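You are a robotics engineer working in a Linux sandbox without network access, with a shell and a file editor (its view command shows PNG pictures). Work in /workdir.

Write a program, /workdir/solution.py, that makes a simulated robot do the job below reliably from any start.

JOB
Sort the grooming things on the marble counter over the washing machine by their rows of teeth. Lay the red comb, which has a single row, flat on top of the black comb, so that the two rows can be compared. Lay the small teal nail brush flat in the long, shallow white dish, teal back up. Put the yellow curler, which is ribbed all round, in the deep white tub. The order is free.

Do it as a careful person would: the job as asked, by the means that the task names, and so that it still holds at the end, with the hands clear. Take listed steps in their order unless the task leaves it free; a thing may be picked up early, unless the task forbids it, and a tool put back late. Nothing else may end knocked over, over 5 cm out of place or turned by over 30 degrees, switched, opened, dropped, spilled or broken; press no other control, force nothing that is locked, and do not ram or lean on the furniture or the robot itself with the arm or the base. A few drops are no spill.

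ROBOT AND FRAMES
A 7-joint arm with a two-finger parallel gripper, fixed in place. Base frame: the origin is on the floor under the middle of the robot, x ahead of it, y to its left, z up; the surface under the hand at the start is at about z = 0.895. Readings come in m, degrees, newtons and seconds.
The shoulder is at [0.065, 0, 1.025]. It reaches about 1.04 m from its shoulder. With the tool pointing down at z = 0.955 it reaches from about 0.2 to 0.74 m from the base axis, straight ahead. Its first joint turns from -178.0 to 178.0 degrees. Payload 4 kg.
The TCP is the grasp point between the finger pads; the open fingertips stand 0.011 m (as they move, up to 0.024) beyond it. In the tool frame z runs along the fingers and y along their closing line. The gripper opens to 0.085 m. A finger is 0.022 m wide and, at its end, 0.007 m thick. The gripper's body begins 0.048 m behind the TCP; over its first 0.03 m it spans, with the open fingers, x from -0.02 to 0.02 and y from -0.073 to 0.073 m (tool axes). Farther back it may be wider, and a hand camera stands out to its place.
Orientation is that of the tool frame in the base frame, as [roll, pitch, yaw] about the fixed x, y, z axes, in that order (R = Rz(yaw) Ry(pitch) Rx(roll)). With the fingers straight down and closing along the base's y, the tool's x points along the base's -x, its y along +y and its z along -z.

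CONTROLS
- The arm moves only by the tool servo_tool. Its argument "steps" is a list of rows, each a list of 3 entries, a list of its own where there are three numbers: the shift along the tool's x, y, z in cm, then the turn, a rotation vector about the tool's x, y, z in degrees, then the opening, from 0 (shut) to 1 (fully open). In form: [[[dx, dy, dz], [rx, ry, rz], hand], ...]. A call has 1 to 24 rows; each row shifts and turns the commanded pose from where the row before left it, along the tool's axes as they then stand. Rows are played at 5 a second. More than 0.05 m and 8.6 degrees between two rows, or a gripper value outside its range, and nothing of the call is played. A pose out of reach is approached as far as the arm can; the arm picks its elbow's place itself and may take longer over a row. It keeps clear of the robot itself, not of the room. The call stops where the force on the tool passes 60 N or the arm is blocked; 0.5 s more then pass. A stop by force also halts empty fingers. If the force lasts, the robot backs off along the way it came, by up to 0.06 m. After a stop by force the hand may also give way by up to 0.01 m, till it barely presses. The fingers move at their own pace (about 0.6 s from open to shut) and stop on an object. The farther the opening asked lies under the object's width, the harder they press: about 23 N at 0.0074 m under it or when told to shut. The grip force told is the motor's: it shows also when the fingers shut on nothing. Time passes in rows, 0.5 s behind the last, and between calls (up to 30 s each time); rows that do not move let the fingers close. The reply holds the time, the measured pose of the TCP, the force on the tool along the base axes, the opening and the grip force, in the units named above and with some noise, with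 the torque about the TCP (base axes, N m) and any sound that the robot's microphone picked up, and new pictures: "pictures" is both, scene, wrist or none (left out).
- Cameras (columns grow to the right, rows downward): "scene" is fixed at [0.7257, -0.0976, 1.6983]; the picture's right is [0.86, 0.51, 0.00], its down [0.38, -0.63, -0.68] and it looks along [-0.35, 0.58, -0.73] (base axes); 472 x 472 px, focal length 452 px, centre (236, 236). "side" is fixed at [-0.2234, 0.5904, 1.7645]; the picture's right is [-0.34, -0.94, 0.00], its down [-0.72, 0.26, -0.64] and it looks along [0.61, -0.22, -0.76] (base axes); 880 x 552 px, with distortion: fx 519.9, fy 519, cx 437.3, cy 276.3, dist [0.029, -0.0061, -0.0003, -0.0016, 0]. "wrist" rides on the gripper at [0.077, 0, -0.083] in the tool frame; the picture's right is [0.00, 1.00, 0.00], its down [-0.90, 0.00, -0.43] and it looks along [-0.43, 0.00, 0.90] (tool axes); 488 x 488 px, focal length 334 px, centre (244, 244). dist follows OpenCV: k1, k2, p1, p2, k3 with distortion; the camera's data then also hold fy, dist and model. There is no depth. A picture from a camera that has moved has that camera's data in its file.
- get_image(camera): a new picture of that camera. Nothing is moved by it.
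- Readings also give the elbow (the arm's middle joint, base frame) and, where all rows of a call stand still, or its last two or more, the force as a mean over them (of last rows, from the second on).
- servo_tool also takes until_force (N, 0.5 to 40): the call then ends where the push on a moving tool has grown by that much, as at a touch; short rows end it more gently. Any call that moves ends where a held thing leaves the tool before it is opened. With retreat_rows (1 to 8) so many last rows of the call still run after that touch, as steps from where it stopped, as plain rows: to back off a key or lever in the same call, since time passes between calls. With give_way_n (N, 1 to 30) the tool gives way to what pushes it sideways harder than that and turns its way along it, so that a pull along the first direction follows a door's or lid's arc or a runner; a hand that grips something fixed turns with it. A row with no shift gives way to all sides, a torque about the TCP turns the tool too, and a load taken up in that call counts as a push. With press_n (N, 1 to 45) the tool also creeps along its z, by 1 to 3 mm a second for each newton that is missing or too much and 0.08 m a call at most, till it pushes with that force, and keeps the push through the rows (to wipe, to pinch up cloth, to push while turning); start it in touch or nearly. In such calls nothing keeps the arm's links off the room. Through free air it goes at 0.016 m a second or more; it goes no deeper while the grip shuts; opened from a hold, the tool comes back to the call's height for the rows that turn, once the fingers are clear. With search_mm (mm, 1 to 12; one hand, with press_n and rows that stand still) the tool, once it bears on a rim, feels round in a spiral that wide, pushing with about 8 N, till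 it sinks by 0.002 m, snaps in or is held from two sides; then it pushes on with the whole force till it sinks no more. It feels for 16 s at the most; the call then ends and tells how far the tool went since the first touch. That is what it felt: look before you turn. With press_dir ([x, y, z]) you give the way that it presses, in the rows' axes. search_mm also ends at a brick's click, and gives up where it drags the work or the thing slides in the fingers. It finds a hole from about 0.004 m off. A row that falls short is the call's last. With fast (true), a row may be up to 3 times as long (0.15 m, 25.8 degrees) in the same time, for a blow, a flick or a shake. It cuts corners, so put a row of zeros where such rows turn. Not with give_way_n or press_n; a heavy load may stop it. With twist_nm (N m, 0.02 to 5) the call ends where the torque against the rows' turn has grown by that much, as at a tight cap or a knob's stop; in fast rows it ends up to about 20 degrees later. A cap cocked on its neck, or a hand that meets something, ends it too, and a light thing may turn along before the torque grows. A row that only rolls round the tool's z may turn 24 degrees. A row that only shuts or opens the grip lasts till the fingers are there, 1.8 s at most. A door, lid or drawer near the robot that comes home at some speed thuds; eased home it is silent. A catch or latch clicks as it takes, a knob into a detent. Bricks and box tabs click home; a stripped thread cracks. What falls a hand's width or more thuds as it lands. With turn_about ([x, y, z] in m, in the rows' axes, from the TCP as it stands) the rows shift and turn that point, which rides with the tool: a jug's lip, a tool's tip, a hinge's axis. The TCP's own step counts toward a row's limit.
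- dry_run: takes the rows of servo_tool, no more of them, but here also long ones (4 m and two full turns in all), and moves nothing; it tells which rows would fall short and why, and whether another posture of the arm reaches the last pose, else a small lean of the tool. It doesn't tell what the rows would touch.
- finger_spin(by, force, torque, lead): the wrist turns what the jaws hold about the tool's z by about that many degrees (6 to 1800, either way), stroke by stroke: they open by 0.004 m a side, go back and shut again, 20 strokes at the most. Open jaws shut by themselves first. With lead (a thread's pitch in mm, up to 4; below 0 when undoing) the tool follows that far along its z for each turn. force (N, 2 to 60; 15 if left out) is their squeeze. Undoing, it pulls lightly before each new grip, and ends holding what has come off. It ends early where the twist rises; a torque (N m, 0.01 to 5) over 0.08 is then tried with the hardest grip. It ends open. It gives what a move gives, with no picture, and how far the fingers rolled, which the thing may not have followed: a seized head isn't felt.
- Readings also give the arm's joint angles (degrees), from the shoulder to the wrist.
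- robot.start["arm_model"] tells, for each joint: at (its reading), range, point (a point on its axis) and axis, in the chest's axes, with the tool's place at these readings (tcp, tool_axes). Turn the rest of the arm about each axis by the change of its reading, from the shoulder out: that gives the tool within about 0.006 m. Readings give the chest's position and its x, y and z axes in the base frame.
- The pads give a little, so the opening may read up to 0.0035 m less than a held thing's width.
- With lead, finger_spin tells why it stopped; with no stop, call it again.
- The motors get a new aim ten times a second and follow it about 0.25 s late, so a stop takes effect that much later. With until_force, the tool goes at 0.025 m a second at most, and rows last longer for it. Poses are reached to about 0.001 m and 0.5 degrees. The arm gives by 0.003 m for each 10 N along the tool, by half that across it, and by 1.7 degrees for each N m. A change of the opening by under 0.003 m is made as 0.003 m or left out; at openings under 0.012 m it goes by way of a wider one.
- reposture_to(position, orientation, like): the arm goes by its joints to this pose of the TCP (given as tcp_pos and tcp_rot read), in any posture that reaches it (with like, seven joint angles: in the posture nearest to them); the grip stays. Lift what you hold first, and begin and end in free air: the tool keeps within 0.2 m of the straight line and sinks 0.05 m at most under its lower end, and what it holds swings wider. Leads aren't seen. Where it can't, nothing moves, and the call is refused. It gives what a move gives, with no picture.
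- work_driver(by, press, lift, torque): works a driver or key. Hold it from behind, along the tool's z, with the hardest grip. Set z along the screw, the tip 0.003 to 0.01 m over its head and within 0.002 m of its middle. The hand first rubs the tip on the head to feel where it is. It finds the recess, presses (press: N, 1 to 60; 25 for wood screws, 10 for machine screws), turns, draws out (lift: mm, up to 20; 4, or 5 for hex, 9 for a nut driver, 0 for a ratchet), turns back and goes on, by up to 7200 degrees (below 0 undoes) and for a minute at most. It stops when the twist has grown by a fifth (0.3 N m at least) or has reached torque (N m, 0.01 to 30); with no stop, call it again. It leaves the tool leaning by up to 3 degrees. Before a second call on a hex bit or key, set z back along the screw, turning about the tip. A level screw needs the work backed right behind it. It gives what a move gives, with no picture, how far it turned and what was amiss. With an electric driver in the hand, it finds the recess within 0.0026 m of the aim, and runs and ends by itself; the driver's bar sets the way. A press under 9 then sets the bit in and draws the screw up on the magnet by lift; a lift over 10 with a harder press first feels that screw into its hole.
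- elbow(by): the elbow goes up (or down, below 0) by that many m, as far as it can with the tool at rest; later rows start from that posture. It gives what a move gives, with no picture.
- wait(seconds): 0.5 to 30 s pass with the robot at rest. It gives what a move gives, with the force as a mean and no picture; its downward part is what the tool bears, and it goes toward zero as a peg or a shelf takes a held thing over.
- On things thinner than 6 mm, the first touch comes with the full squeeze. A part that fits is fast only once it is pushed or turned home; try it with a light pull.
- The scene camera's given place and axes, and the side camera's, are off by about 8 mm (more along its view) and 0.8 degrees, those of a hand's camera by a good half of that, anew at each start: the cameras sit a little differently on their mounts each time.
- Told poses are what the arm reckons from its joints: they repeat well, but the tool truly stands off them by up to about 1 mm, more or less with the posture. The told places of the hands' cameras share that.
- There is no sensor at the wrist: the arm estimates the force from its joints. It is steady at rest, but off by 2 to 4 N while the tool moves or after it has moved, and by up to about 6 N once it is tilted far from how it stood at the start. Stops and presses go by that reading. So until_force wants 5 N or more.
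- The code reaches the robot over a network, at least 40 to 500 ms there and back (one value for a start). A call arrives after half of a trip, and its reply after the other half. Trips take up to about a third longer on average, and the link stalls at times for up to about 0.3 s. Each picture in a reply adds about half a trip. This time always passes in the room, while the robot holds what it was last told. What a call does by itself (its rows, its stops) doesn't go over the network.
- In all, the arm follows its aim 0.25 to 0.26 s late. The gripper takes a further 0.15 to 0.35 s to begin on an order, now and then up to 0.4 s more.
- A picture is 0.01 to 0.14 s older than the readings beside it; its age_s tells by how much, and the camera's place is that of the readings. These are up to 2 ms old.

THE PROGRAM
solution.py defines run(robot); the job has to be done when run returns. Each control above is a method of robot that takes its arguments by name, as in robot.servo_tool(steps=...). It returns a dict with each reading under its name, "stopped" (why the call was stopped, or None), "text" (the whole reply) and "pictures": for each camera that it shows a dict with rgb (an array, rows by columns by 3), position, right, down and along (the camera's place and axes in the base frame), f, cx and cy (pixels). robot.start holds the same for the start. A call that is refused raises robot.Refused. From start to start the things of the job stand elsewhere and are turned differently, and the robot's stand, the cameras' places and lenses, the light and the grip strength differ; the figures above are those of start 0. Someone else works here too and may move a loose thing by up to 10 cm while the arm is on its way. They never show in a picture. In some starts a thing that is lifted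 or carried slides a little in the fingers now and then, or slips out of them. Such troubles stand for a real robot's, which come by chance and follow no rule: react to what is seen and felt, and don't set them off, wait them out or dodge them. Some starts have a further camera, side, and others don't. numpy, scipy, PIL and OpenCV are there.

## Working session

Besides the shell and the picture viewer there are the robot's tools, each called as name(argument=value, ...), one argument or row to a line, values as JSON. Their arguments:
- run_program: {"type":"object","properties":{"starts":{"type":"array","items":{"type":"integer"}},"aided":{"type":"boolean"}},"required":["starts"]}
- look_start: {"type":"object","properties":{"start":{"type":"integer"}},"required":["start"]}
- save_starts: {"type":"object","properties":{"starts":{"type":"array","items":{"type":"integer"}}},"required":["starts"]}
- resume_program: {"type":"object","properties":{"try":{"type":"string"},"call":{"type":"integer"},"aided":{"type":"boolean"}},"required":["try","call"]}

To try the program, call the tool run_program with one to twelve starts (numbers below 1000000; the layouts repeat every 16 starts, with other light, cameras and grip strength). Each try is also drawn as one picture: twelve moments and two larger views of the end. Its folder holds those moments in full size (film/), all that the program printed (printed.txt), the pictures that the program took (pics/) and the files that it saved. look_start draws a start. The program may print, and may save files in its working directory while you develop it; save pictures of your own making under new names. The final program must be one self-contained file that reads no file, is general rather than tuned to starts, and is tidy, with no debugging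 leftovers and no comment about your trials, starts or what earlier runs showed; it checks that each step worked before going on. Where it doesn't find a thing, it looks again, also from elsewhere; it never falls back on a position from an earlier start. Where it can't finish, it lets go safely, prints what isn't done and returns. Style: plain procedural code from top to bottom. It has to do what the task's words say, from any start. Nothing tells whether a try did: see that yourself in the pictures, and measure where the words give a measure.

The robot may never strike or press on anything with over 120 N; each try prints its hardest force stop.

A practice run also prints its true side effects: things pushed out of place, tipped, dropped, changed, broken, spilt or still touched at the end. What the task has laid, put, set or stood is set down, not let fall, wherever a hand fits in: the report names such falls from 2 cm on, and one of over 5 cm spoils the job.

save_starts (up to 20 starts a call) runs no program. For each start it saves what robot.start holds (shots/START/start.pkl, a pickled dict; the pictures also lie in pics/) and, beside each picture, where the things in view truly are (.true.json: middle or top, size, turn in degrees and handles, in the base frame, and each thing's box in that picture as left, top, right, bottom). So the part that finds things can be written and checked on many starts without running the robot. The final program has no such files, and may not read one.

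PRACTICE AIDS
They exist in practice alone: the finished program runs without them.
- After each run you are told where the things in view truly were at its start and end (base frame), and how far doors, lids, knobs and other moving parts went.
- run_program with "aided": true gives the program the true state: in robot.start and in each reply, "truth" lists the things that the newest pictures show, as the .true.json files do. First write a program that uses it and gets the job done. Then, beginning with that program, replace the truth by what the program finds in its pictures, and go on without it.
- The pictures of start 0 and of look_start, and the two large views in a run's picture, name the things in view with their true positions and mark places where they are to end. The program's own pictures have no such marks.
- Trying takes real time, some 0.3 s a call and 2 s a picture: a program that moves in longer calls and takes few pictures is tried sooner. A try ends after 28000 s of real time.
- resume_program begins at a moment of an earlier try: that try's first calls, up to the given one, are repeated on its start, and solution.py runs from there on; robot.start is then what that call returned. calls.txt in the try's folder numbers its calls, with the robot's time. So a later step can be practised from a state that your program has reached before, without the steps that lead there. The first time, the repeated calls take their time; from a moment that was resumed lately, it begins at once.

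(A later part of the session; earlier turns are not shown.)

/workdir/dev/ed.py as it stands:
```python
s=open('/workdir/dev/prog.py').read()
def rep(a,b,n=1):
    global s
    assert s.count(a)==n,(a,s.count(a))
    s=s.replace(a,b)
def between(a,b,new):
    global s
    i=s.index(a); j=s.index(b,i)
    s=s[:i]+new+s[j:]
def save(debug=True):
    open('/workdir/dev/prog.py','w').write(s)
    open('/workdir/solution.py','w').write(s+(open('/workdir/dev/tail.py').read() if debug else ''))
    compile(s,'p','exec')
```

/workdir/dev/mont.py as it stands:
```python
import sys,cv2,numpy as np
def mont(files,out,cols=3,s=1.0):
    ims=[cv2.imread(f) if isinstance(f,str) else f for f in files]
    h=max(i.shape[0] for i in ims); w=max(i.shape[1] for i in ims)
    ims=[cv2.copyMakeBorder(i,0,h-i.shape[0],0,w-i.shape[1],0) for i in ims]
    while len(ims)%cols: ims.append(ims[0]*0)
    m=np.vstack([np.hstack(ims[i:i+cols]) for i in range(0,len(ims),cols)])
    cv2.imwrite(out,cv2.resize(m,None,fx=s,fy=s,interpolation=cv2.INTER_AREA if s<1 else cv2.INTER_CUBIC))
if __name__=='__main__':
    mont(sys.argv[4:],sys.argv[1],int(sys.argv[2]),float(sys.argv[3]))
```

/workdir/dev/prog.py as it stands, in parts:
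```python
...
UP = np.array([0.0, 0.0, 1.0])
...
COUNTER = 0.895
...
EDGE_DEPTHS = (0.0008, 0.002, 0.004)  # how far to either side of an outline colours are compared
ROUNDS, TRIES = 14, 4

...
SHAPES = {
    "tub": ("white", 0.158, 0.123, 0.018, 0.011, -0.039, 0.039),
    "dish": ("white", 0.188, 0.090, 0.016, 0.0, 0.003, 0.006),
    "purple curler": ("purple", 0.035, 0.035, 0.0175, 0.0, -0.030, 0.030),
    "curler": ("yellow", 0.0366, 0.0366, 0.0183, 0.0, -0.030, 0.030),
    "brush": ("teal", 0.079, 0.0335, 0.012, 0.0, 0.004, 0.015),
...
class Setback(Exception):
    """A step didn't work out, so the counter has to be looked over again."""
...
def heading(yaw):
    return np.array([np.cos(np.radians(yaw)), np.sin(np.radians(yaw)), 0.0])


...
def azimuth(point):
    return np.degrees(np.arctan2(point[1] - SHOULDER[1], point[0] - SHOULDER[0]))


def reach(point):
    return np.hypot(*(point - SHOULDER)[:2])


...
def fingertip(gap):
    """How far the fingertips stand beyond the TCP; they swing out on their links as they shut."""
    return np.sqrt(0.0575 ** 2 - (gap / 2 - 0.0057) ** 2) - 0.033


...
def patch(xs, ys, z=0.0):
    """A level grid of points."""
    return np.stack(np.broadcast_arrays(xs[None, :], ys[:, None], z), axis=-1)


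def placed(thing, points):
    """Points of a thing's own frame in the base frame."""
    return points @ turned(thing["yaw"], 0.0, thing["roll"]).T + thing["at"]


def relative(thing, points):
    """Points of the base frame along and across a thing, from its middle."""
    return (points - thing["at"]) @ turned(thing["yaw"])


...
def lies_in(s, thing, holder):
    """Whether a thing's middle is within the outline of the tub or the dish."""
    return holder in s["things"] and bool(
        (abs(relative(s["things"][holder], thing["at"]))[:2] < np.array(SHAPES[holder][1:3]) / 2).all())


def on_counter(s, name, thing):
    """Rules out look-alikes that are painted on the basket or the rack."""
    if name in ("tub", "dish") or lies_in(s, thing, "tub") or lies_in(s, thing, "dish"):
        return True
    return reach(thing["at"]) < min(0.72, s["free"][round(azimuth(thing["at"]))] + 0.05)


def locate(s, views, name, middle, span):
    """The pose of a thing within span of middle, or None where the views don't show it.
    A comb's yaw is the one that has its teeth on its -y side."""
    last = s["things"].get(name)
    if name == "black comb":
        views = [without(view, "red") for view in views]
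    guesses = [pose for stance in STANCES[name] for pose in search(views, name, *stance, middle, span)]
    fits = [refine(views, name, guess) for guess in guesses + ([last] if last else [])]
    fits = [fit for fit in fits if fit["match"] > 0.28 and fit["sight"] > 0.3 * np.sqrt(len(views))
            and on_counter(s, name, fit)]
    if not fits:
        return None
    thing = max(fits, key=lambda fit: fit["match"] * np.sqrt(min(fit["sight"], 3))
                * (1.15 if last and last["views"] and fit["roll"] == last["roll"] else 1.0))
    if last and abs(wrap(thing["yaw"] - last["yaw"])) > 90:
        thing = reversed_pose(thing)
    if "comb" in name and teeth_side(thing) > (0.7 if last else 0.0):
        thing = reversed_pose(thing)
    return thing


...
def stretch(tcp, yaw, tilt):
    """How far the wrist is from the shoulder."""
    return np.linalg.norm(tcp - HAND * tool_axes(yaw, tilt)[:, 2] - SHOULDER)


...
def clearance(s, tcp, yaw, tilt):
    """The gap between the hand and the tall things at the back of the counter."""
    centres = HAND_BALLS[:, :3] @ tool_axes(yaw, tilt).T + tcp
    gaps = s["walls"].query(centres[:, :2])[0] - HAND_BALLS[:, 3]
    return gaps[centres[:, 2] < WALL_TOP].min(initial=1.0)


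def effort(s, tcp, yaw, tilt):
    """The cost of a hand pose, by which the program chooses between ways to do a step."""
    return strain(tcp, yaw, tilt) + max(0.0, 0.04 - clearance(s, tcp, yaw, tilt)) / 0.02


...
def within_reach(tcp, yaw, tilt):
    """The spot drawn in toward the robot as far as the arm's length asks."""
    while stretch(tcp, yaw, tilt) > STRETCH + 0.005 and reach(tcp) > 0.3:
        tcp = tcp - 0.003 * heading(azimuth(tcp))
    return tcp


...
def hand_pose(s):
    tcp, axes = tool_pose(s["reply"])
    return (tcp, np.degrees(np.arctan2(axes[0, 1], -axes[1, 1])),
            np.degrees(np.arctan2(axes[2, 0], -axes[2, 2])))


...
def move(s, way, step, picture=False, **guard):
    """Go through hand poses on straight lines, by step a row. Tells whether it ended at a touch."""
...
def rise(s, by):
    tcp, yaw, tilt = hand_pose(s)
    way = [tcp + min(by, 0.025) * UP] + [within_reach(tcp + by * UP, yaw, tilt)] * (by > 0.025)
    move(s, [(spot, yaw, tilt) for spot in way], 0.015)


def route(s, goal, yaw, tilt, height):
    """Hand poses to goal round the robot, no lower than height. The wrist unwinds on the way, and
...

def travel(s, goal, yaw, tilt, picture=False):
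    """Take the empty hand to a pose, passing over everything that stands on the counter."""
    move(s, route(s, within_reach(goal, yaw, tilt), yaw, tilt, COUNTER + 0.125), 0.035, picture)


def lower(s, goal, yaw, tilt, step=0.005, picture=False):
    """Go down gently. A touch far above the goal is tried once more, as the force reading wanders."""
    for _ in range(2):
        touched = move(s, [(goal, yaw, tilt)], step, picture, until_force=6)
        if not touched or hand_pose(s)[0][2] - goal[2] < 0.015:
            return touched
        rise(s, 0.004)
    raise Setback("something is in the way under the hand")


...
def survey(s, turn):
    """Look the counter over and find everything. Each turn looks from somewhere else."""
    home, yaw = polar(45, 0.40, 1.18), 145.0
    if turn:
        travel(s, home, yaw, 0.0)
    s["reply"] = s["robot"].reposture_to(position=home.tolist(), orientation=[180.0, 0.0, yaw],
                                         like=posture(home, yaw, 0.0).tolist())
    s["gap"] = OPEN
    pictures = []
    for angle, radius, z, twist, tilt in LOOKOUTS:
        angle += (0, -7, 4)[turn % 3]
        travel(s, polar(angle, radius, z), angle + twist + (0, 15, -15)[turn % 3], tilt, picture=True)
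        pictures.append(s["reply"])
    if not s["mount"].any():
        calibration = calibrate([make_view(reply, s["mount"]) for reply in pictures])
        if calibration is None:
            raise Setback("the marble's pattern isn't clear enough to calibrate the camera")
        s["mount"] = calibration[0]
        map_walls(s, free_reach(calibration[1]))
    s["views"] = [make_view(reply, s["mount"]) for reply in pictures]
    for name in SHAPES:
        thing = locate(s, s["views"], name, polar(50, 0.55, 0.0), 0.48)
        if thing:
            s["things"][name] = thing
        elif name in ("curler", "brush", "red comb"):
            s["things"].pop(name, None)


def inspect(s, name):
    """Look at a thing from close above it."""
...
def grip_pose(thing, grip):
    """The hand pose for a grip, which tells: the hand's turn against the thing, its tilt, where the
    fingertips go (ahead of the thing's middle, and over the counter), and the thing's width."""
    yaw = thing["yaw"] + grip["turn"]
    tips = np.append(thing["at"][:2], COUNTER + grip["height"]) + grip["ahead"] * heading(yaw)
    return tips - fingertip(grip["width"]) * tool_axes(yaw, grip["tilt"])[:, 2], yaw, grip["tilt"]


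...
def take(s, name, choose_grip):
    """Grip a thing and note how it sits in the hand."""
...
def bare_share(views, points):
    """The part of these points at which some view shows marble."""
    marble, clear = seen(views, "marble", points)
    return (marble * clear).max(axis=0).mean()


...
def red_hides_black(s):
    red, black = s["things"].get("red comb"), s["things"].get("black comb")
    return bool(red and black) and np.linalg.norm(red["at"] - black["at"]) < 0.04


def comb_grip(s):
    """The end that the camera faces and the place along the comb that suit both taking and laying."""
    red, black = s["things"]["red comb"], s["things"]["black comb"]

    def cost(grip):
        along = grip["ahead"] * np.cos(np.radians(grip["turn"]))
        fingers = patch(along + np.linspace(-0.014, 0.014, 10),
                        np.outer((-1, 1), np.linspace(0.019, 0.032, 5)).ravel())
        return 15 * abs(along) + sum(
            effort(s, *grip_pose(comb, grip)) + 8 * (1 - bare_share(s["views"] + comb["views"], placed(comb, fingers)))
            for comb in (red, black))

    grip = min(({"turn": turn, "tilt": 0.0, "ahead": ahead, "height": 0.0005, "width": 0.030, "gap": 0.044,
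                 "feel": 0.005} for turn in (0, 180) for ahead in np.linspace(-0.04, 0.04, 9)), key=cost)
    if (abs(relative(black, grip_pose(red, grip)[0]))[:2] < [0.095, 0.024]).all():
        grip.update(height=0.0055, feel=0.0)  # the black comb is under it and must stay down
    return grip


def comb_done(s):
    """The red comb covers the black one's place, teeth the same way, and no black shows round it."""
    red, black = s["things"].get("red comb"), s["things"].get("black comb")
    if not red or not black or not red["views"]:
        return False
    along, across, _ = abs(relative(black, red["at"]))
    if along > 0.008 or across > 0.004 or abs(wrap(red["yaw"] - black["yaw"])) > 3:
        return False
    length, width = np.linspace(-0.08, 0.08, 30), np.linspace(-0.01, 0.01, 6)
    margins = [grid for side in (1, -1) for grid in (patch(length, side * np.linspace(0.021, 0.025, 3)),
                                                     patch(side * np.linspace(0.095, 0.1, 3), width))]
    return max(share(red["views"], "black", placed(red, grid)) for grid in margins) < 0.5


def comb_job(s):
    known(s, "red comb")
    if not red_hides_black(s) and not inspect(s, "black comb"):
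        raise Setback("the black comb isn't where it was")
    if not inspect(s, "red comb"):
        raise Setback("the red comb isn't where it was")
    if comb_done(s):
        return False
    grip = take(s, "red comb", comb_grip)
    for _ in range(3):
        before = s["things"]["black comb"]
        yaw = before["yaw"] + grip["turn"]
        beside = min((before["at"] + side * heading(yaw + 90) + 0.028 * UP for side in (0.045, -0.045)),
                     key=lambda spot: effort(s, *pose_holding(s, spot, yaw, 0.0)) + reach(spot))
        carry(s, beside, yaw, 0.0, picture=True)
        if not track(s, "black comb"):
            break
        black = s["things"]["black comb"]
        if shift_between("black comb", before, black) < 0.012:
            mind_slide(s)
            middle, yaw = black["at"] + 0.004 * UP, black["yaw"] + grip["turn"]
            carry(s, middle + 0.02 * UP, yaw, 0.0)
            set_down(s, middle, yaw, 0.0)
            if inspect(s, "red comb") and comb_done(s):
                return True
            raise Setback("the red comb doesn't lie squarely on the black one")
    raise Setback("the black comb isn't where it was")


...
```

```bash
cd /workdir; cat dev/tail.py; cat dev/brief.py; cat dev/ed.py; python3 dev/brief.py runs/009_start50 runs/009_start54 runs/009_start55 runs/009_start56
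```

```text
# ---- practice instrumentation (not part of the final program)
import pickle as _pk, time as _tm, traceback as _tb, builtins as _bi
_LOG = open('trace.txt', 'w'); _REPLIES = []
def _log(*a): _LOG.write(' '.join(map(str, a)) + '\n'); _LOG.flush()
def print(*a): _log('PRINT', *a); _bi.print(*a)
def _where():
    return '>'.join(f.name for f in _tb.extract_stack()[:-2] if f.filename == __file_name and f.name not in ('run', '_run', 'w', 'move', '<module>', 'play', '_play'))
__file_name = _log.__code__.co_filename
_play0 = play
def play(s, rows, picture=False, **guard):
    try:
        return _play0(s, rows, picture, **guard)
    finally:
        r = s['reply']; tcp, yaw, tilt = hand_pose(s)
        pic = 'wrist' in (r.get('pictures') or {})
        if pic: r['tag'] = _where(); _REPLIES.append(r)
        _log(f"t{r['t']:.0f} {_where()} n{len(rows)} {np.round(tcp, 4)} rel{wrap(yaw - azimuth(tcp)):.0f} tilt{tilt:.0f} gap{r['finger_gap']:.4f} J{np.round(r['joint angles']).astype(int)} F{r['force']}", f'PIC{len(_REPLIES) - 1}' * pic, (r['stopped'] or '')[:60])
_locate0 = locate
def locate(s, views, name, middle, span):
    t = _tm.process_time(); th = _locate0(s, views, name, middle, span)
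    _log('    ->', name, None if th is None else f"{np.round(th['at'][:2], 4)} yaw{wrap(th['yaw']):.1f} roll{th['roll']} m{th['match']:.2f} s{th['sight']:.2f}", f'{_tm.process_time() - t:.1f}s')
    return th
_fit0 = fit_in_hand
def fit_in_hand(s):
    x = _fit0(s); _log('    -> in hand', np.round(x * [1000, 1000, 1], 1)); return x
_run0 = run
_S = {}
_map0 = map_walls
def map_walls(s, free):
    _S['s'] = s; _map0(s, free); _log('mount', np.round(s['mount'] * 1000, 1), 'free', np.round(free[10:100:5], 2))
def run(robot):
    try:
        _run0(robot)
    finally:
        s = _S['s']
        _pk.dump((_REPLIES, s['mount'], s['free']), open('log2.pkl', 'wb'))
import sys,re,glob
for d in sys.argv[1:]:
    T=open(d+'/trace.txt').read().split('\n')
    print('==',d[5:],[l for l in T if l.startswith('t')][-1].split()[0])
    hand=[]; low=[]; last=''
    for l in T:
        if l.startswith('t'): last=l
        if l.startswith('PRINT') and 'All three' not in l: print('  ',last.split()[0],last.split()[1],l[6:])
        if 'in hand' in l: hand.append(last.split()[1][:2]+re.sub(' +',' ',l.split('hand')[1]))
        m=re.search(r'-> (.*?) \[.* m([\d.]+) s([\d.]+)',l)
        if m and float(m[2])<0.45: low.append(f"{last.split()[0]}:{m[1]}:{m[2]}")
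    print('   hand',' '.join(hand)); 
    if low: print('   low',' '.join(low))
s=open('/workdir/dev/prog.py').read()
def rep(a,b,n=1):
    global s
    assert s.count(a)==n,(a,s.count(a))
    s=s.replace(a,b)
def between(a,b,new):
    global s
    i=s.index(a); j=s.index(b,i)
    s=s[:i]+new+s[j:]
def save(debug=True):
    open('/workdir/dev/prog.py','w').write(s)
    open('/workdir/solution.py','w').write(s+(open('/workdir/dev/tail.py').read() if debug else ''))
    compile(s,'p','exec')
== 009_start50 t446
   t245 comb_job>inspect>travel Setback: stopped in row 16: the force on the tool passed its limit at 60 N (the readings are from after the stop); the commanded pose is now the measured one
   t298 comb_job>inspect>travel Setback: stopped in row 20: the force on the tool passed its limit at 60 N (the readings are from after the stop); the commanded pose is now the measured one
   t353 comb_job>inspect>travel Setback: stopped in row 17: the arm was blocked (hand on something outside); the commanded pose is now the measured one
   t405 comb_job>inspect>travel Setback: stopped in row 15: the arm was blocked (hand on something outside); the commanded pose is now the measured one
   t446 survey>travel Not done: the red comb on the black one
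   hand cu [ 3. -2.6 -0.2] cu [0. 0.8 2.5] cu [-1.6 -0.4 -4.4] br [-1.4 -1.5 5. ] br [ 0.4 -1.5 0.5] co [-0. -2.8 1.6] co [-1.5 -1.3 0.5]
   low t59:curler:0.35 t231:black comb:0.34 t340:black comb:0.41 t392:black comb:0.35
== 009_start54 t428
   t174 comb_job>carry Setback: the red comb slipped out of the fingers
   t253 comb_job>carry Setback: the red comb slipped out of the fingers
   t322 comb_job>take>set_gap Setback: the fingers didn't get hold of the red comb
   t394 comb_job>take>set_gap Setback: the fingers didn't get hold of the red comb
   t428 survey>travel Not done: the red comb on the black one
   hand cu [-1.4 -2.8 -8.1] cu [-0.1 -1.1 -4.5] cu [-0.3 0.5 -1.8] br [-1.5 -0.4 3.4] br [1. 2.7 0.6] co [ 0.4 -1.8 0.6] co [ 0.4 -2.1 0.5] co [0.4 2.5 2.2]
   low t288:black comb:0.38
== 009_start55 t319
   t63 curler_job>carry Setback: the curler slipped out of the fingers
   t128 curler_job>carry Setback: the curler slipped out of the fingers
   hand cu [ 3.9 -2.8 0.4] cu [ 2.2 -2.6 -2.3] cu [ 1.8 -2.6 -0.9] cu [ 1.6 -2. 0.3] cu [-0.6 -0.3 -1. ] br [-0.9 1.1 2. ] br [ 1.3 0. -0.5] co [ 0.6 -0. -0.6] co [ 0. -1.1 0.8]
== 009_start56 t300
   t173 comb_job>carry Setback: the red comb slipped out of the fingers
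   hand cu [ 6. -3.9 2.1] cu [ 3.9 -2.5 -0.7] cu [ 1.4 1.7 -0.1] br [-0.3 0. 1.2] br [ 2.4 -0.4 -1.1] co [ 0.2 -1.9 -0.1] co [ 0.8 -1.9 0.6] co [ 0.1 -2.9 1.1]
```

View /workdir/runs/009_start50/film.png

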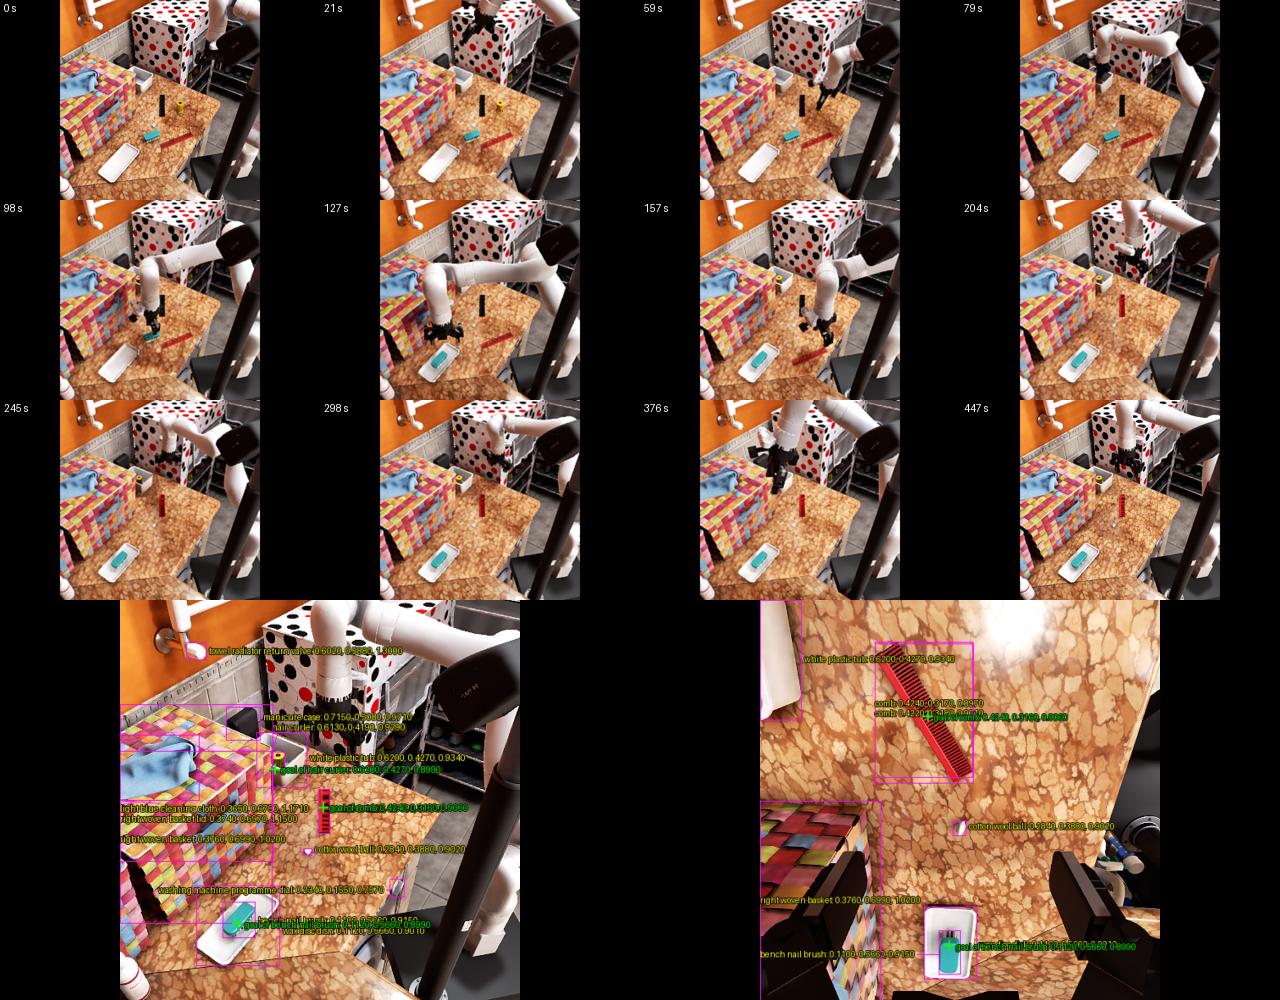

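```bash
cd /workdir; grep -n -E "black comb|red comb|PRINT|comb_job>inspect|mount" runs/009_start50/trace.txt | cut -c1-200 | sed 's/  */ /g'
```

```text
1:mount [0. 0. 0. 0. 0. 0.] free [0.55 0.55 0.55 0.55 0.55 0.55 0.55 0.55 0.55 0.55 0.55 0.55 0.55 0.55
9:mount [ 1.6 -2.3 -8. -7. -2.7 -1.5] free [0.55 0.55 0.59 0.75 0.91 0.64 0.62 0.88 0.84 0.57 0.57 0.59 0.61 0.63
16: -> red comb [0.1777 0.2941] yaw104.8 roll0 m0.73 s4.92 1.8s
17: -> black comb [0.423 0.3172] yaw-11.6 roll0 m0.72 s5.12 1.9s
66:t133 comb_job>inspect>travel n21 [0.4231 0.3172 1.0075] rel-90 tilt0 gap0.0853 J[ 48 26 10 81 -5 74 -86] F[0.4, 0.6, 1.4] PIC21 
67: -> black comb [0.4234 0.317 ] yaw-11.5 roll0 m0.76 s0.84 0.3s
68:t138 comb_job>inspect>travel n15 [0.178 0.2942 1.0089] rel-90 tilt-0 gap0.0853 J[ 65 4 -3 110 0 66 -90] F[0.2, 0.4, 1.4] PIC22 
69: -> red comb [0.1779 0.2945] yaw104.8 roll0 m0.87 s1.00 0.3s
71: -> red comb [0.1785 0.2942] yaw104.9 roll0 m0.74 s1.00 0.3s
73: -> red comb [0.1786 0.2946] yaw104.9 roll0 m0.84 s1.00 0.3s
76: -> red comb [0.1122 0.3001] yaw103.3 roll0 m0.56 s0.54 0.3s
79: -> red comb [0.1009 0.346 ] yaw103.3 roll0 m0.74 s0.84 0.3s
81: -> red comb [0.1012 0.3463] yaw103.4 roll0 m0.75 s1.00 0.3s
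83: -> red comb [0.1015 0.3464] yaw103.4 roll0 m0.82 s1.00 0.3s
86: -> red comb [0.1015 0.3469] yaw103.4 roll0 m0.82 s1.00 0.3s
92: -> black comb [0.4225 0.317 ] yaw-11.4 roll0 m0.78 s0.33 0.3s
99:t198 comb_job>inspect>travel n4 [0.4226 0.3171 1.017 ] rel-60 tilt-0 gap0.0853 J[ 53 26 19 80 -8 76 -52] F[0.4, 0.9, 0.8] PIC32 
100: -> red comb [0.422 0.3174] yaw-11.4 roll0 m0.80 s1.00 0.3s
113: -> red comb [0.422 0.3177] yaw-11.5 roll0 m0.78 s4.49 1.9s
114: -> black comb [0.6808 0.2444] yaw45.0 roll0 m0.34 s1.30 2.0s
115:t245 comb_job>inspect>travel n16 [0.6141 0.2465 1.0242] rel-30 tilt16 gap0.0853 J[ 43 34 26 69 -6 66 -27] F[-0.6, 1.0, 0.1] PIC39 stopped in row 16: the force on the tool passed its limit at
116:PRINT Setback: stopped in row 16: the force on the tool passed its limit at 60 N (the readings are from after the stop); the commanded pose is now the measured one
131: -> red comb [0.4223 0.3173] yaw-11.4 roll0 m0.81 s5.43 1.6s
132: -> black comb [0.6674 0.2301] yaw45.2 roll0 m0.46 s0.99 1.6s
133:t298 comb_job>inspect>travel n21 [0.5848 0.1879 1.0197] rel-66 tilt15 gap0.0853 J[ 11 32 -29 74 31 74 -89] F[-1.8, -0.5, 0.8] PIC46 stopped in row 20: the force on the tool passed its limit at
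134:PRINT Setback: stopped in row 20: the force on the tool passed its limit at 60 N (the readings are from after the stop); the commanded pose is now the measured one
149: -> red comb [0.4222 0.3175] yaw-11.5 roll0 m0.80 s5.23 1.7s
150: -> black comb [0.6678 0.2307] yaw45.5 roll0 m0.41 s1.29 1.7s
151:t353 comb_job>inspect>travel n17 [0.5644 0.185 1.0251] rel-66 tilt10 gap0.0853 J[ 28 32 4 67 8 81 -72] F[-0.5, -0.4, 0.3] PIC53 stopped in row 17: the arm was blocked (hand on something ou
152:PRINT Setback: stopped in row 17: the arm was blocked (hand on something outside); the commanded pose is now the measured one
167: -> red comb [0.4221 0.3178] yaw-11.5 roll0 m0.77 s4.49 1.7s
168: -> black comb [0.6665 0.2294] yaw45.9 roll0 m0.35 s1.40 1.8s
169:t405 comb_job>inspect>travel n15 [0.5599 0.1958 1.0225] rel-67 tilt7 gap0.0853 J[ 42 33 30 69 -9 80 -60] F[-1.2, 0.2, -0.5] PIC60 stopped in row 15: the arm was blocked (hand on something ou
170:PRINT Setback: stopped in row 15: the arm was blocked (hand on something outside); the commanded pose is now the measured one
185: -> red comb [0.4222 0.3173] yaw-11.3 roll0 m0.82 s5.43 1.8s
186: -> black comb [0.667 0.2299] yaw45.3 roll0 m0.47 s1.01 1.8s
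187:PRINT Not done: the red comb on the black one
```

```bash
cd /workdir; grep -n -E "comb|PRINT|mount" runs/009_start54/trace.txt | cut -c1-190 | sed 's/  */ /g'
```

```text
1:mount [0. 0. 0. 0. 0. 0.] free [0.55 0.55 0.55 0.55 0.55 0.55 0.55 0.55 0.55 0.55 0.55 0.55 0.55 0.55
9:mount [-2.1 -1.2 7.3 -8.1 -4. 2.9] free [0.55 0.55 0.55 0.7 0.72 0.71 0.93 0.93 0.94 0.67 0.69 0.7 0.73 0.75
16: -> red comb [0.3427 0.2448] yaw-53.6 roll0 m0.67 s4.69 1.9s
17: -> black comb [0.56 0.2979] yaw-69.4 roll0 m0.64 s4.20 1.8s
74:t148 comb_job>inspect>travel n19 [0.5267 0.2775 1.0099] rel30 tilt-0 gap0.0852 J[32 34 2 66 -1 80 31] F[-0.1, -0.3, -0.3] PIC24 
75: -> black comb [0.5602 0.2972] yaw-69.3 roll0 m0.74 s0.98 0.3s
76:t152 comb_job>inspect>travel n11 [0.3423 0.2465 1.0085] rel29 tilt-0 gap0.0852 J[ 38 12 -4 101 1 68 28] F[0.3, -0.1, -0.8] PIC25 
77: -> red comb [0.3423 0.2446] yaw-53.5 roll0 m0.84 s1.00 0.3s
78:t156 comb_job>take>close_in>travel n14 [0.3306 0.2607 1.0193] rel83 tilt-0 gap0.0852 J[ 33 12 -13 99 3 70 80] F[-0.5, -0.5, -0.9] PIC26 
79: -> red comb [0.3427 0.2444] yaw-53.6 roll0 m0.80 s1.00 0.3s
80:t160 comb_job>take>close_in>lower n12 [0.3301 0.2607 0.9686] rel83 tilt-0 gap0.0439 J[ 33 15 -13 105 4 60 79] F[0.7, -0.9, 1.0] PIC27 
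81: -> red comb [0.3429 0.244 ] yaw-53.6 roll0 m0.86 s1.00 0.3s
82:t162 comb_job>take>close_in n2 [0.3308 0.2598 0.969 ] rel82 tilt0 gap0.0439 J[ 33 14 -13 105 3 60 79] F[0.4, -0.7, -0.3] 
83:t165 comb_job>take>close_in>lower n10 [0.3313 0.2599 0.9239] rel83 tilt0 gap0.0439 J[ 35 18 -11 110 4 53 79] F[0.1, 0.0, -0.8] PIC28 
84: -> red comb [0.3423 0.2441] yaw-53.5 roll0 m0.79 s1.00 0.3s
85:t169 comb_job>take>lower n15 [0.3308 0.2594 0.9169] rel83 tilt0 gap0.0439 J[ 35 19 -11 111 4 51 78] F[-0.5, -0.8, 1.0] stopped in row 11: the force on the tool changed by as much 
86:t170 comb_job>take n2 [0.3316 0.2605 0.9188] rel83 tilt-0 gap0.0439 J[ 36 19 -10 110 5 51 78] F[0.3, -0.9, -1.1] 
87:t172 comb_job>take>set_gap n3 [0.3316 0.2604 0.9187] rel83 tilt-0 gap0.0300 J[ 36 19 -10 110 5 51 78] F[0.3, -1.0, -1.0] PIC29 
89:t174 comb_job>carry n16 [0.3439 0.2643 0.943 ] rel83 tilt-0 gap0.0000 J[ 35 18 -10 105 4 57 78] F[-0.4, -1.4, -0.4] PIC30 stopped in row 4: the held thing left the tool; the commande
90:PRINT Setback: the red comb slipped out of the fingers
105: -> red comb [0.3441 0.2473] yaw-51.0 roll0 m0.73 s5.57 2.0s
106: -> black comb [0.5603 0.2976] yaw-69.5 roll0 m0.63 s4.45 1.9s
107:t222 comb_job>inspect>travel n17 [0.5252 0.2771 1.0082] rel30 tilt0 gap0.0848 J[35 34 8 67 -5 80 34] F[-1.6, -1.8, 0.8] PIC37 
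108: -> black comb [0.5604 0.2973] yaw-69.5 roll0 m0.75 s0.95 0.3s
109:t226 comb_job>inspect>travel n11 [0.3441 0.2472 1.0096] rel30 tilt0 gap0.0848 J[ 42 12 2 100 -1 68 31] F[-0.7, -1.1, 0.8] PIC38 
110: -> red comb [0.3442 0.2466] yaw-50.8 roll0 m0.83 s1.00 0.3s
111:t230 comb_job>take>close_in>travel n14 [0.3315 0.2623 1.0189] rel85 tilt0 gap0.0848 J[40 12 -5 99 1 70 84] F[-0.4, -1.0, -0.6] PIC39 
112: -> red comb [0.344 0.247] yaw-51.2 roll0 m0.81 s1.00 0.3s
113:t234 comb_job>take>close_in>lower n11 [0.3316 0.2621 0.9692] rel85 tilt-0 gap0.0449 J[ 40 14 -5 105 2 60 83] F[-1.0, -1.6, -0.3] PIC40 
114: -> red comb [0.3443 0.2465] yaw-51.1 roll0 m0.85 s1.00 0.3s
115:t236 comb_job>take>close_in n2 [0.3316 0.2621 0.9694] rel85 tilt-0 gap0.0449 J[ 40 14 -5 105 2 60 83] F[-1.0, -1.4, -0.2] 
116:t239 comb_job>take>close_in>lower n11 [0.3314 0.2616 0.9238] rel85 tilt-0 gap0.0449 J[ 40 18 -5 109 2 53 83] F[-1.3, -1.4, -0.5] PIC41 
117: -> red comb [0.344 0.247] yaw-50.9 roll0 m0.77 s1.00 0.3s
118:t243 comb_job>take>lower n15 [0.3318 0.2617 0.9167] rel85 tilt0 gap0.0449 J[ 39 19 -5 110 2 51 83] F[-2.0, -0.6, 0.8] stopped in row 11: the force on the tool changed by as much 
119:t244 comb_job>take n2 [0.3321 0.2621 0.9188] rel85 tilt-0 gap0.0449 J[ 40 18 -5 110 2 52 82] F[-1.3, -0.9, 0.0] 
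120:t246 comb_job>take>set_gap n3 [0.3321 0.2619 0.9186] rel85 tilt-0 gap0.0300 J[ 40 18 -5 110 2 52 83] F[-1.2, -0.8, -0.4] PIC42 
122:t251 comb_job>carry n16 [0.5115 0.2993 0.9467] rel77 tilt0 gap0.0300 J[34 36 1 75 -1 69 77] F[-0.8, -0.1, -0.1] PIC43 
123: -> black comb [0.5604 0.2965] yaw-69.4 roll0 m0.79 s0.42 0.3s
125:t253 comb_job>carry n6 [0.5523 0.3153 0.9425] rel78 tilt-0 gap0.0000 J[33 42 1 63 -1 75 79] F[0.4, -1.2, -1.3] stopped in row 5: the held thing left the tool; the commande
126:PRINT Setback: the red comb slipped out of the fingers
141: -> red comb [0.5381 0.2908] yaw-63.5 roll0 m0.58 s4.01 1.5s
142: -> black comb [0.5595 0.2972] yaw-69.5 roll0 m0.38 s2.20 1.6s
143:t300 comb_job>inspect>travel n17 [0.5048 0.27 1.0096] rel0 tilt-0 gap0.0852 J[ 13 34 -34 71 19 80 -14] F[-0.3, -0.1, -0.6] PIC50 
144: -> red comb [0.5352 0.2902] yaw-64.2 roll0 m0.79 s1.00 0.3s
145:t305 comb_job>take>close_in>travel n17 [0.5213 0.3169 1.0198] rel81 tilt-0 gap0.0852 J[ 12 45 -53 60 34 89 60] F[-0.3, -2.0, -0.3] PIC51 
146: -> red comb [0.5367 0.2901] yaw-63.9 roll0 m0.75 s1.00 0.2s
147:t309 comb_job>take>close_in>lower n12 [0.5235 0.3166 0.9682] rel82 tilt-0 gap0.0445 J[ 11 47 -52 66 35 82 59] F[-0.3, -0.6, 0.2] PIC52 
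148: -> red comb [0.5366 0.2898] yaw-63.9 roll0 m0.75 s1.00 0.2s
149:t311 comb_job>take>close_in n2 [0.524 0.3165 0.9698] rel82 tilt-0 gap0.0445 J[ 12 47 -51 65 35 83 59] F[-0.5, -1.0, -0.3] 
150:t314 comb_job>take>close_in>lower n11 [0.5236 0.3179 0.9234] rel82 tilt-0 gap0.0445 J[ 11 49 -50 70 37 76 57] F[-1.4, -1.6, 0.1] PIC53 
151: -> red comb [0.5365 0.2891] yaw-63.8 roll0 m0.75 s0.93 0.3s
152:t318 comb_job>take>lower n15 [0.5238 0.3166 0.9201] rel82 tilt0 gap0.0445 J[ 10 49 -50 72 37 75 57] F[-1.7, -1.8, 0.9] stopped in row 10: the force on the tool changed by as much 
153:t319 comb_job>take n2 [0.5219 0.3177 0.9216] rel82 tilt0 gap0.0445 J[ 11 49 -50 70 36 76 58] F[-1.6, -1.0, 0.0] 
154:t322 comb_job>take>set_gap n3 [0.5225 0.3179 0.9248] rel82 tilt0 gap0.0000 J[ 11 49 -50 70 36 76 58] F[-0.5, -1.5, 5.6] PIC54 
155:PRINT Setback: the fingers didn't get hold of the red comb
170: -> red comb [0.5334 0.2862] yaw-59.4 roll0 m0.66 s4.43 1.9s
171: -> black comb [0.5599 0.2962] yaw-69.6 roll0 m0.71 s2.83 1.9s
172:t374 comb_job>inspect>travel n17 [0.4998 0.2649 1.0081] rel-0 tilt0 gap0.0852 J[34 30 5 74 -2 77 2] F[-1.1, -1.0, 0.5] PIC61 
173: -> red comb [0.5312 0.2857] yaw-60.1 roll0 m0.78 s1.00 0.3s
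174:t378 comb_job>take>close_in>travel n17 [0.5105 0.3205 1.0199] rel84 tilt0 gap0.0852 J[ 28 36 -14 62 8 83 79] F[-1.3, -0.8, -0.9] PIC62 
175: -> red comb [0.5325 0.2851] yaw-59.6 roll0 m0.69 s1.00 0.3s
176:t382 comb_job>take>close_in>lower n12 [0.5121 0.3204 0.9689] rel85 tilt0 gap0.0439 J[ 28 38 -14 69 9 75 79] F[-0.9, -0.1, -0.1] PIC63 
177: -> red comb [0.5324 0.2852] yaw-59.6 roll0 m0.72 s1.00 0.3s
178:t384 comb_job>take>close_in n2 [0.5127 0.3194 0.969 ] rel85 tilt0 gap0.0439 J[ 28 38 -14 68 9 75 79] F[-0.6, -0.8, -1.0] 
179:t387 comb_job>take>close_in>lower n10 [0.5118 0.3199 0.9241] rel85 tilt0 gap0.0439 J[ 28 40 -14 73 10 69 78] F[-1.4, -0.5, -1.4] PIC64 
180: -> red comb [0.5317 0.2851] yaw-60.3 roll0 m0.66 s0.91 0.3s
181:t391 comb_job>take>lower n15 [0.5124 0.3203 0.9205] rel85 tilt0 gap0.0439 J[ 27 40 -14 74 10 67 78] F[-1.5, -0.8, 0.0] stopped in row 9: the force on the tool changed by as much a
182:t392 comb_job>take n2 [0.5112 0.3194 0.9223] rel85 tilt0 gap0.0439 J[ 27 40 -14 73 10 68 78] F[-1.3, -0.6, -0.4] 
183:t394 comb_job>take>set_gap n3 [0.5111 0.3193 0.9227] rel85 tilt0 gap0.0000 J[ 27 40 -14 73 10 68 78] F[-1.1, -0.9, 1.0] PIC65 
184:PRINT Setback: the fingers didn't get hold of the red comb
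199: -> red comb [0.5187 0.277 ] yaw-66.4 roll0 m0.78 s4.31 1.7s
200: -> black comb [0.5601 0.2962] yaw-69.1 roll0 m0.62 s4.45 1.6s
201:PRINT Not done: the red comb on the black one
```

```bash
cd /workdir; cat > /tmp/v.py <<'E'
import pickle,sys,numpy as np
sys.path.insert(0,'dev')
from mont import mont
R,m,f=pickle.load(open('runs/009_start54/log2.pkl','rb'))
R2,_,_=pickle.load(open('runs/009_start50/log2.pkl','rb'))
ims=[R[i]['pictures']['wrist']['rgb'] for i in (43,50,53,54,61)]+[r['pictures']['wrist']['rgb'] for r in R2 if r['tag']=='comb_job>carry'][:1]
mont(ims,'/tmp/m.png',3,1.0)
E
python3 /tmp/v.py; cat runs/009_start54/calls.txt | sed -n '1,400p' | awk 'NR>=85 && NR<=125' | cut -c1-120
```

```text
85 314.5 s servo_tool
86 317.9 s servo_tool
87 319.2 s servo_tool
88 322.3 s servo_tool
89 324.9 s servo_tool
90 327.3 s servo_tool
91 330.9 s servo_tool
92 335.1 s reposture_to
93 337.9 s servo_tool
94 343.8 s servo_tool
95 347.6 s servo_tool
96 351.4 s servo_tool
97 355.2 s servo_tool
98 359.9 s servo_tool
99 373.5 s servo_tool
100 378.4 s servo_tool
101 382.3 s servo_tool
102 384.2 s servo_tool
103 387.2 s servo_tool
104 390.6 s servo_tool
105 391.9 s servo_tool
106 393.9 s servo_tool
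107 396.1 s servo_tool
108 398.5 s servo_tool
109 402.1 s servo_tool
110 404.2 s reposture_to
111 406.7 s servo_tool
112 412.1 s servo_tool
113 415.9 s servo_tool
114 419.7 s servo_tool
115 423.5 s servo_tool
116 428.1 s servo_tool
```

View /tmp/m.png

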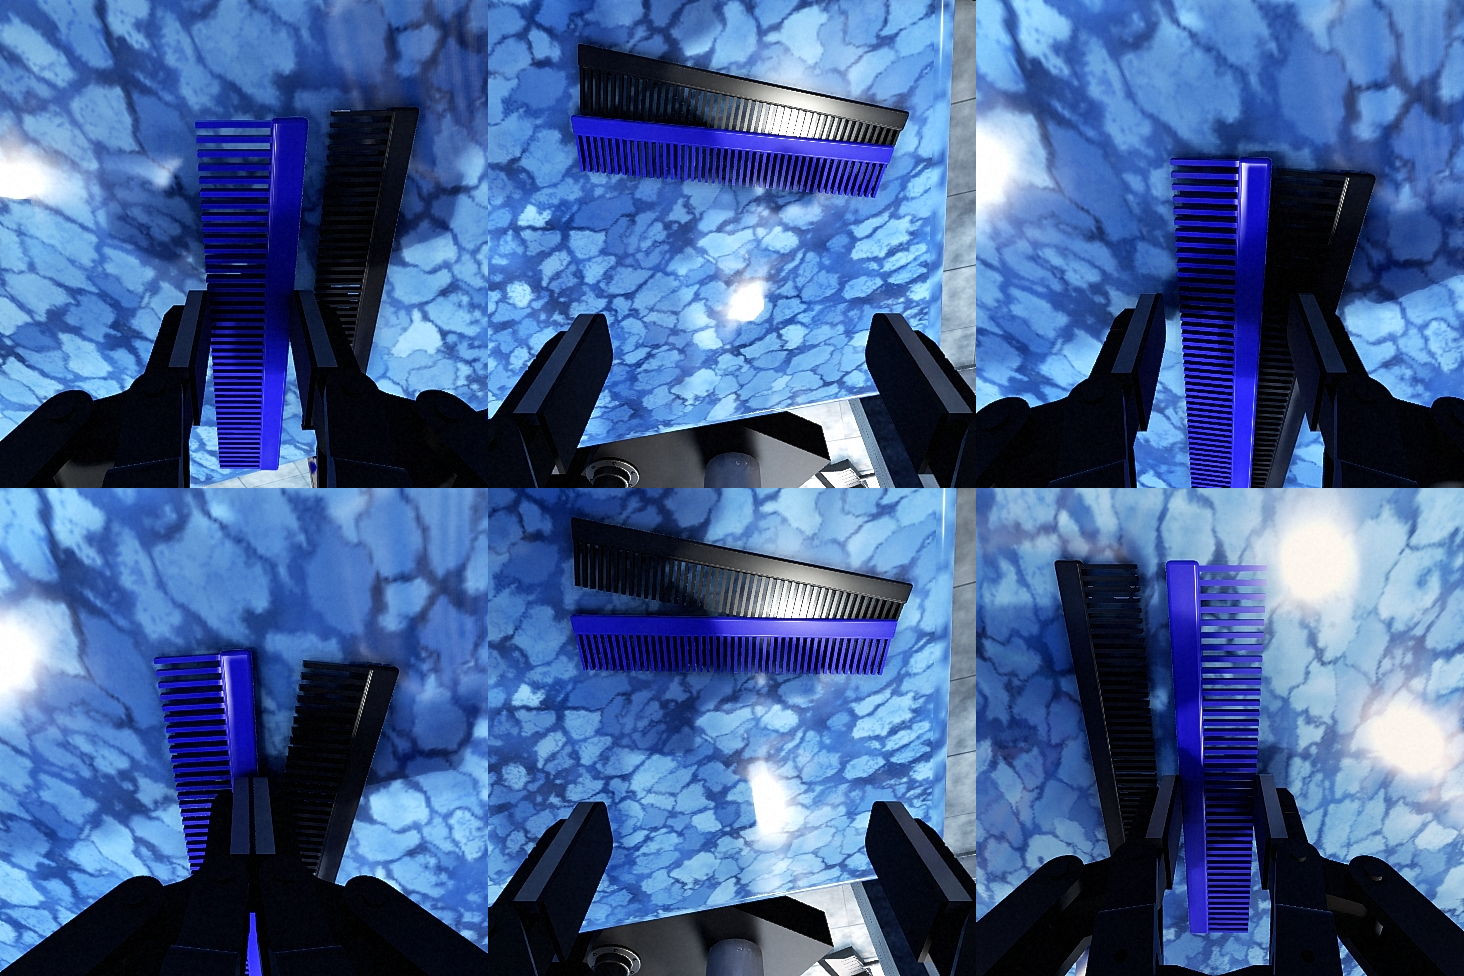

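```bash
cd /workdir/dev; cat > /tmp/e.py <<'E'
import sys; sys.path.insert(0,'/workdir/dev')
from ed import *
rep("ROUNDS, TRIES = 14, 4","ROUNDS, TRIES = 18, 6")
rep('''    fits = [fit for fit in fits if fit["match"] > 0.28 and fit["sight"] > 0.3 * np.sqrt(len(views))
            and on_counter(s, name, fit)]
''','''    fits = [fit for fit in fits if plausible(s, name, fit)]
''')
between("def on_counter(","def locate(",'''def plausible(s, name, fit):
    """Whether a fit is good enough. It must be better far from the thing's last place, and
    look-alikes on the basket or the rack don't count."""
    far = np.linalg.norm(fit["at"] - s["things"].get(name, fit)["at"]) > 0.13
    if fit["match"] < (0.5 if far else 0.28) or fit["sight"] < 0.24 * np.sqrt(len(fit["views"])):
        return False
    if name in ("tub", "dish") or lies_in(s, fit, "tub") or lies_in(s, fit, "dish"):
        return True
    return reach(fit["at"]) < min(0.72, s["free"][round(azimuth(fit["at"]))] + 0.05)


''')
between("def travel(","def lower(",'''def travel(s, goal, yaw, tilt, picture=False):
    """Take the empty hand to a pose, passing over everything that stands on the counter.
    Close to the tall things it feels its way for the last stretch."""
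    way = route(s, within_reach(goal, yaw, tilt), yaw, tilt, COUNTER + 0.125)
    if clearance(s, *way[-1]) > 0.0:
        move(s, way, 0.035, picture)
        return
    move(s, way[:-2], 0.035)
    if move(s, way[-2:], 0.01, picture, until_force=12):
        raise Setback("something is in the hand's way")


''')
rep('''    for name in SHAPES:
        thing = locate(''','''    for name in SHAPES:
        if name == "black comb" and red_hides_black(s):
            continue
        thing = locate(''')
between("def comb_grip(","def comb_done(",'''def covers_black(s, points, margin):
    """Whether any of the points is over the black comb's outline, widened by margin."""
    size = np.array(SHAPES["black comb"][1:3]) / 2 + margin
    return bool((abs(relative(s["things"]["black comb"], points))[..., :2] < size).all(axis=-1).any())


def finger_spots(comb, grip):
    """Where the fingertips come down on either side of a comb."""
    along = grip["ahead"] * np.cos(np.radians(grip["turn"]))
    return placed(comb, patch(along + np.linspace(-0.014, 0.014, 10),
                              np.outer((-1, 1), np.linspace(0.019, 0.032, 5)).ravel()))


def comb_grips(s):
    """The grips on the red comb that leave the black one alone."""
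    red = s["things"]["red comb"]
    grips = [{"turn": turn, "tilt": 0.0, "ahead": ahead, "height": 0.0005, "width": 0.030, "gap": 0.044,
              "feel": 0.005} for turn in (0, 180) for ahead in np.linspace(-0.04, 0.04, 9)]
    if covers_black(s, red["at"], -0.003):
        return [dict(grip, height=0.0052, feel=0.0) for grip in grips if abs(grip["ahead"]) < 0.025]
    return [grip for grip in grips if not covers_black(s, finger_spots(red, grip), 0.0)]


def comb_grip(s):
    """The end that the camera faces and the place along the comb that suit both taking and laying."""
    def cost(grip):
        total = 15 * abs(grip["ahead"])
        for comb in (s["things"]["red comb"], s["things"]["black comb"]):
            bare = bare_share(s["views"] + comb["views"], finger_spots(comb, grip))
            total += effort(s, *grip_pose(comb, grip)) + 8 * (1 - bare)
        return total

    if not comb_grips(s):
        raise Setback("there is no room for the fingers beside the red comb")
    return min(comb_grips(s), key=cost)


def slide_clear(s):
    """Draw the red comb away from the black one under the shut fingertips."""
    red, black = s["things"]["red comb"], s["things"]["black comb"]
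    across = relative(black, red["at"])[1]
    away = heading(black["yaw"] + np.copysign(90, across))
    spot = red["at"] + 0.004 * away + fingertip(0.0) * UP
    yaw = min((red["yaw"], red["yaw"] + 180), key=lambda yaw: effort(s, spot, yaw, 0.0))
    s["gap"] = 0.0
    travel(s, spot + 0.03 * UP, yaw, 0.0)
    if not lower(s, spot - 0.007 * UP, yaw, 0.0, step=0.002):
        raise Setback("the fingertips didn't find the red comb")
    move(s, [(hand_pose(s)[0] + max(0.058 - abs(across), 0.015) * away, yaw, 0.0)], 0.003, press_n=7)
    rise(s, 0.03)
    if not inspect(s, "red comb"):
        raise Setback("the red comb isn't where it was")


''')
rep('''    grip = take(s, "red comb", comb_grip)
''','''    if not comb_grips(s):
        slide_clear(s)
    grip = take(s, "red comb", comb_grip)
''')
rep("for side in (0.045, -0.045)","for side in (0.05, -0.05)")
save()
E
python3 /tmp/e.py; grep -n "25[0-9]\.\|26[0-9]\." /workdir/runs/009_start54/calls.txt
```

```text
69:69 250.8 s servo_tool
70:70 253.2 s servo_tool
71:71 255.2 s servo_tool
72:72 257.6 s servo_tool
73:73 261.3 s servo_tool
74:74 262.8 s reposture_to
75:75 264.8 s servo_tool
```

resume_program(
  try="009_start54",
  call=72,
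)

```text
start 54: the program ran to its end; ended at 502 s after 65 calls; force stops 0; side effects: none; picture: runs/010_start54/film.png
truly, at the start (base frame, m): comb middle [0.342, 0.244, 0.897], turned -53.0 degrees; comb middle [0.559, 0.297, 0.897], turned -69.0 degrees; bench nail brush middle [0.182, 0.431, 0.911], turned -31.0 degrees; wax disc dish top [0.238, 0.521, 0.899], turned 151.0 degrees; hair curler middle [0.44, 0.13, 0.925], turned -103.0 degrees; white plastic tub top [0.727, 0.405, 0.899], turned -45.0 degrees; wax disc dish middle [0.238, 0.521, 0.901], turned 151.0 degrees; washing machine power key middle [0.111, 0.425, 0.768], slid to -0.0 (shut 0.0, open 0.004); washing machine half load key middle [0.139, 0.396, 0.768], slid to -0.0 (shut 0.0, open 0.004); cotton wool ball middle [0.355, 0.459, 0.902]
truly, at the end (base frame, m): comb middle [0.555, 0.294, 0.901], turned -67.0 degrees; comb middle [0.556, 0.296, 0.897], turned -69.0 degrees; bench nail brush middle [0.238, 0.521, 0.915], turned -29.0 degrees; wax disc dish top [0.238, 0.521, 0.899], turned 151.0 degrees; hair curler middle [0.718, 0.395, 0.929], turned -107.0 degrees; white plastic tub top [0.727, 0.405, 0.899], turned -45.0 degrees; cotton wool ball middle [0.355, 0.459, 0.902]; wax disc dish middle [0.238, 0.521, 0.901], turned 151.0 degrees; washing machine programme dial middle [0.304, 0.225, 0.757], turned to 0.0 degrees (shut 0.0, open 270.0); white plastic tub middle [0.727, 0.405, 0.934], turned -45.0 degrees; hair curler middle [0.756, 0.434, 0.929], turned -45.0 degrees
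truly, parts that move: washing machine power key slides from 0 (shut) to 4 (open) mm: -0 at the start, -0 to -0 on the way, -0 at the end; washing machine half load key slides from 0 (shut) to 4 (open) mm: -0 at the start, -0 to -0 on the way, -0 at the end; washing machine programme dial turns from 0 (shut) to 270 (open) degrees: 0 at the start, 0 to 0 on the way, 0 at the end; right woven basket lid turns from 0 (shut) to 92 (open) degrees: -0 at the start, -0 to -0 on the way, -0 at the end; dotted shoe rack clear flap turns from 0 (shut) to 170 (open) degrees: -0 at the start, -0 to -0 on the way, -0 at the end; door thumb turn turns from 0 (shut) to 90 (open) degrees: -0 at the start, -0 to -0 on the way, -0 at the end; washing machine door turns from 0 (shut) to 125 (open) degrees: 0 at the start, 0 to 0 on the way, 0 at the end
Setback: there is no room for the fingers beside the red comb
Setback: there is no room for the fingers beside the red comb
Setback: the red comb slipped out of the fingers
All three things are in their places.
```

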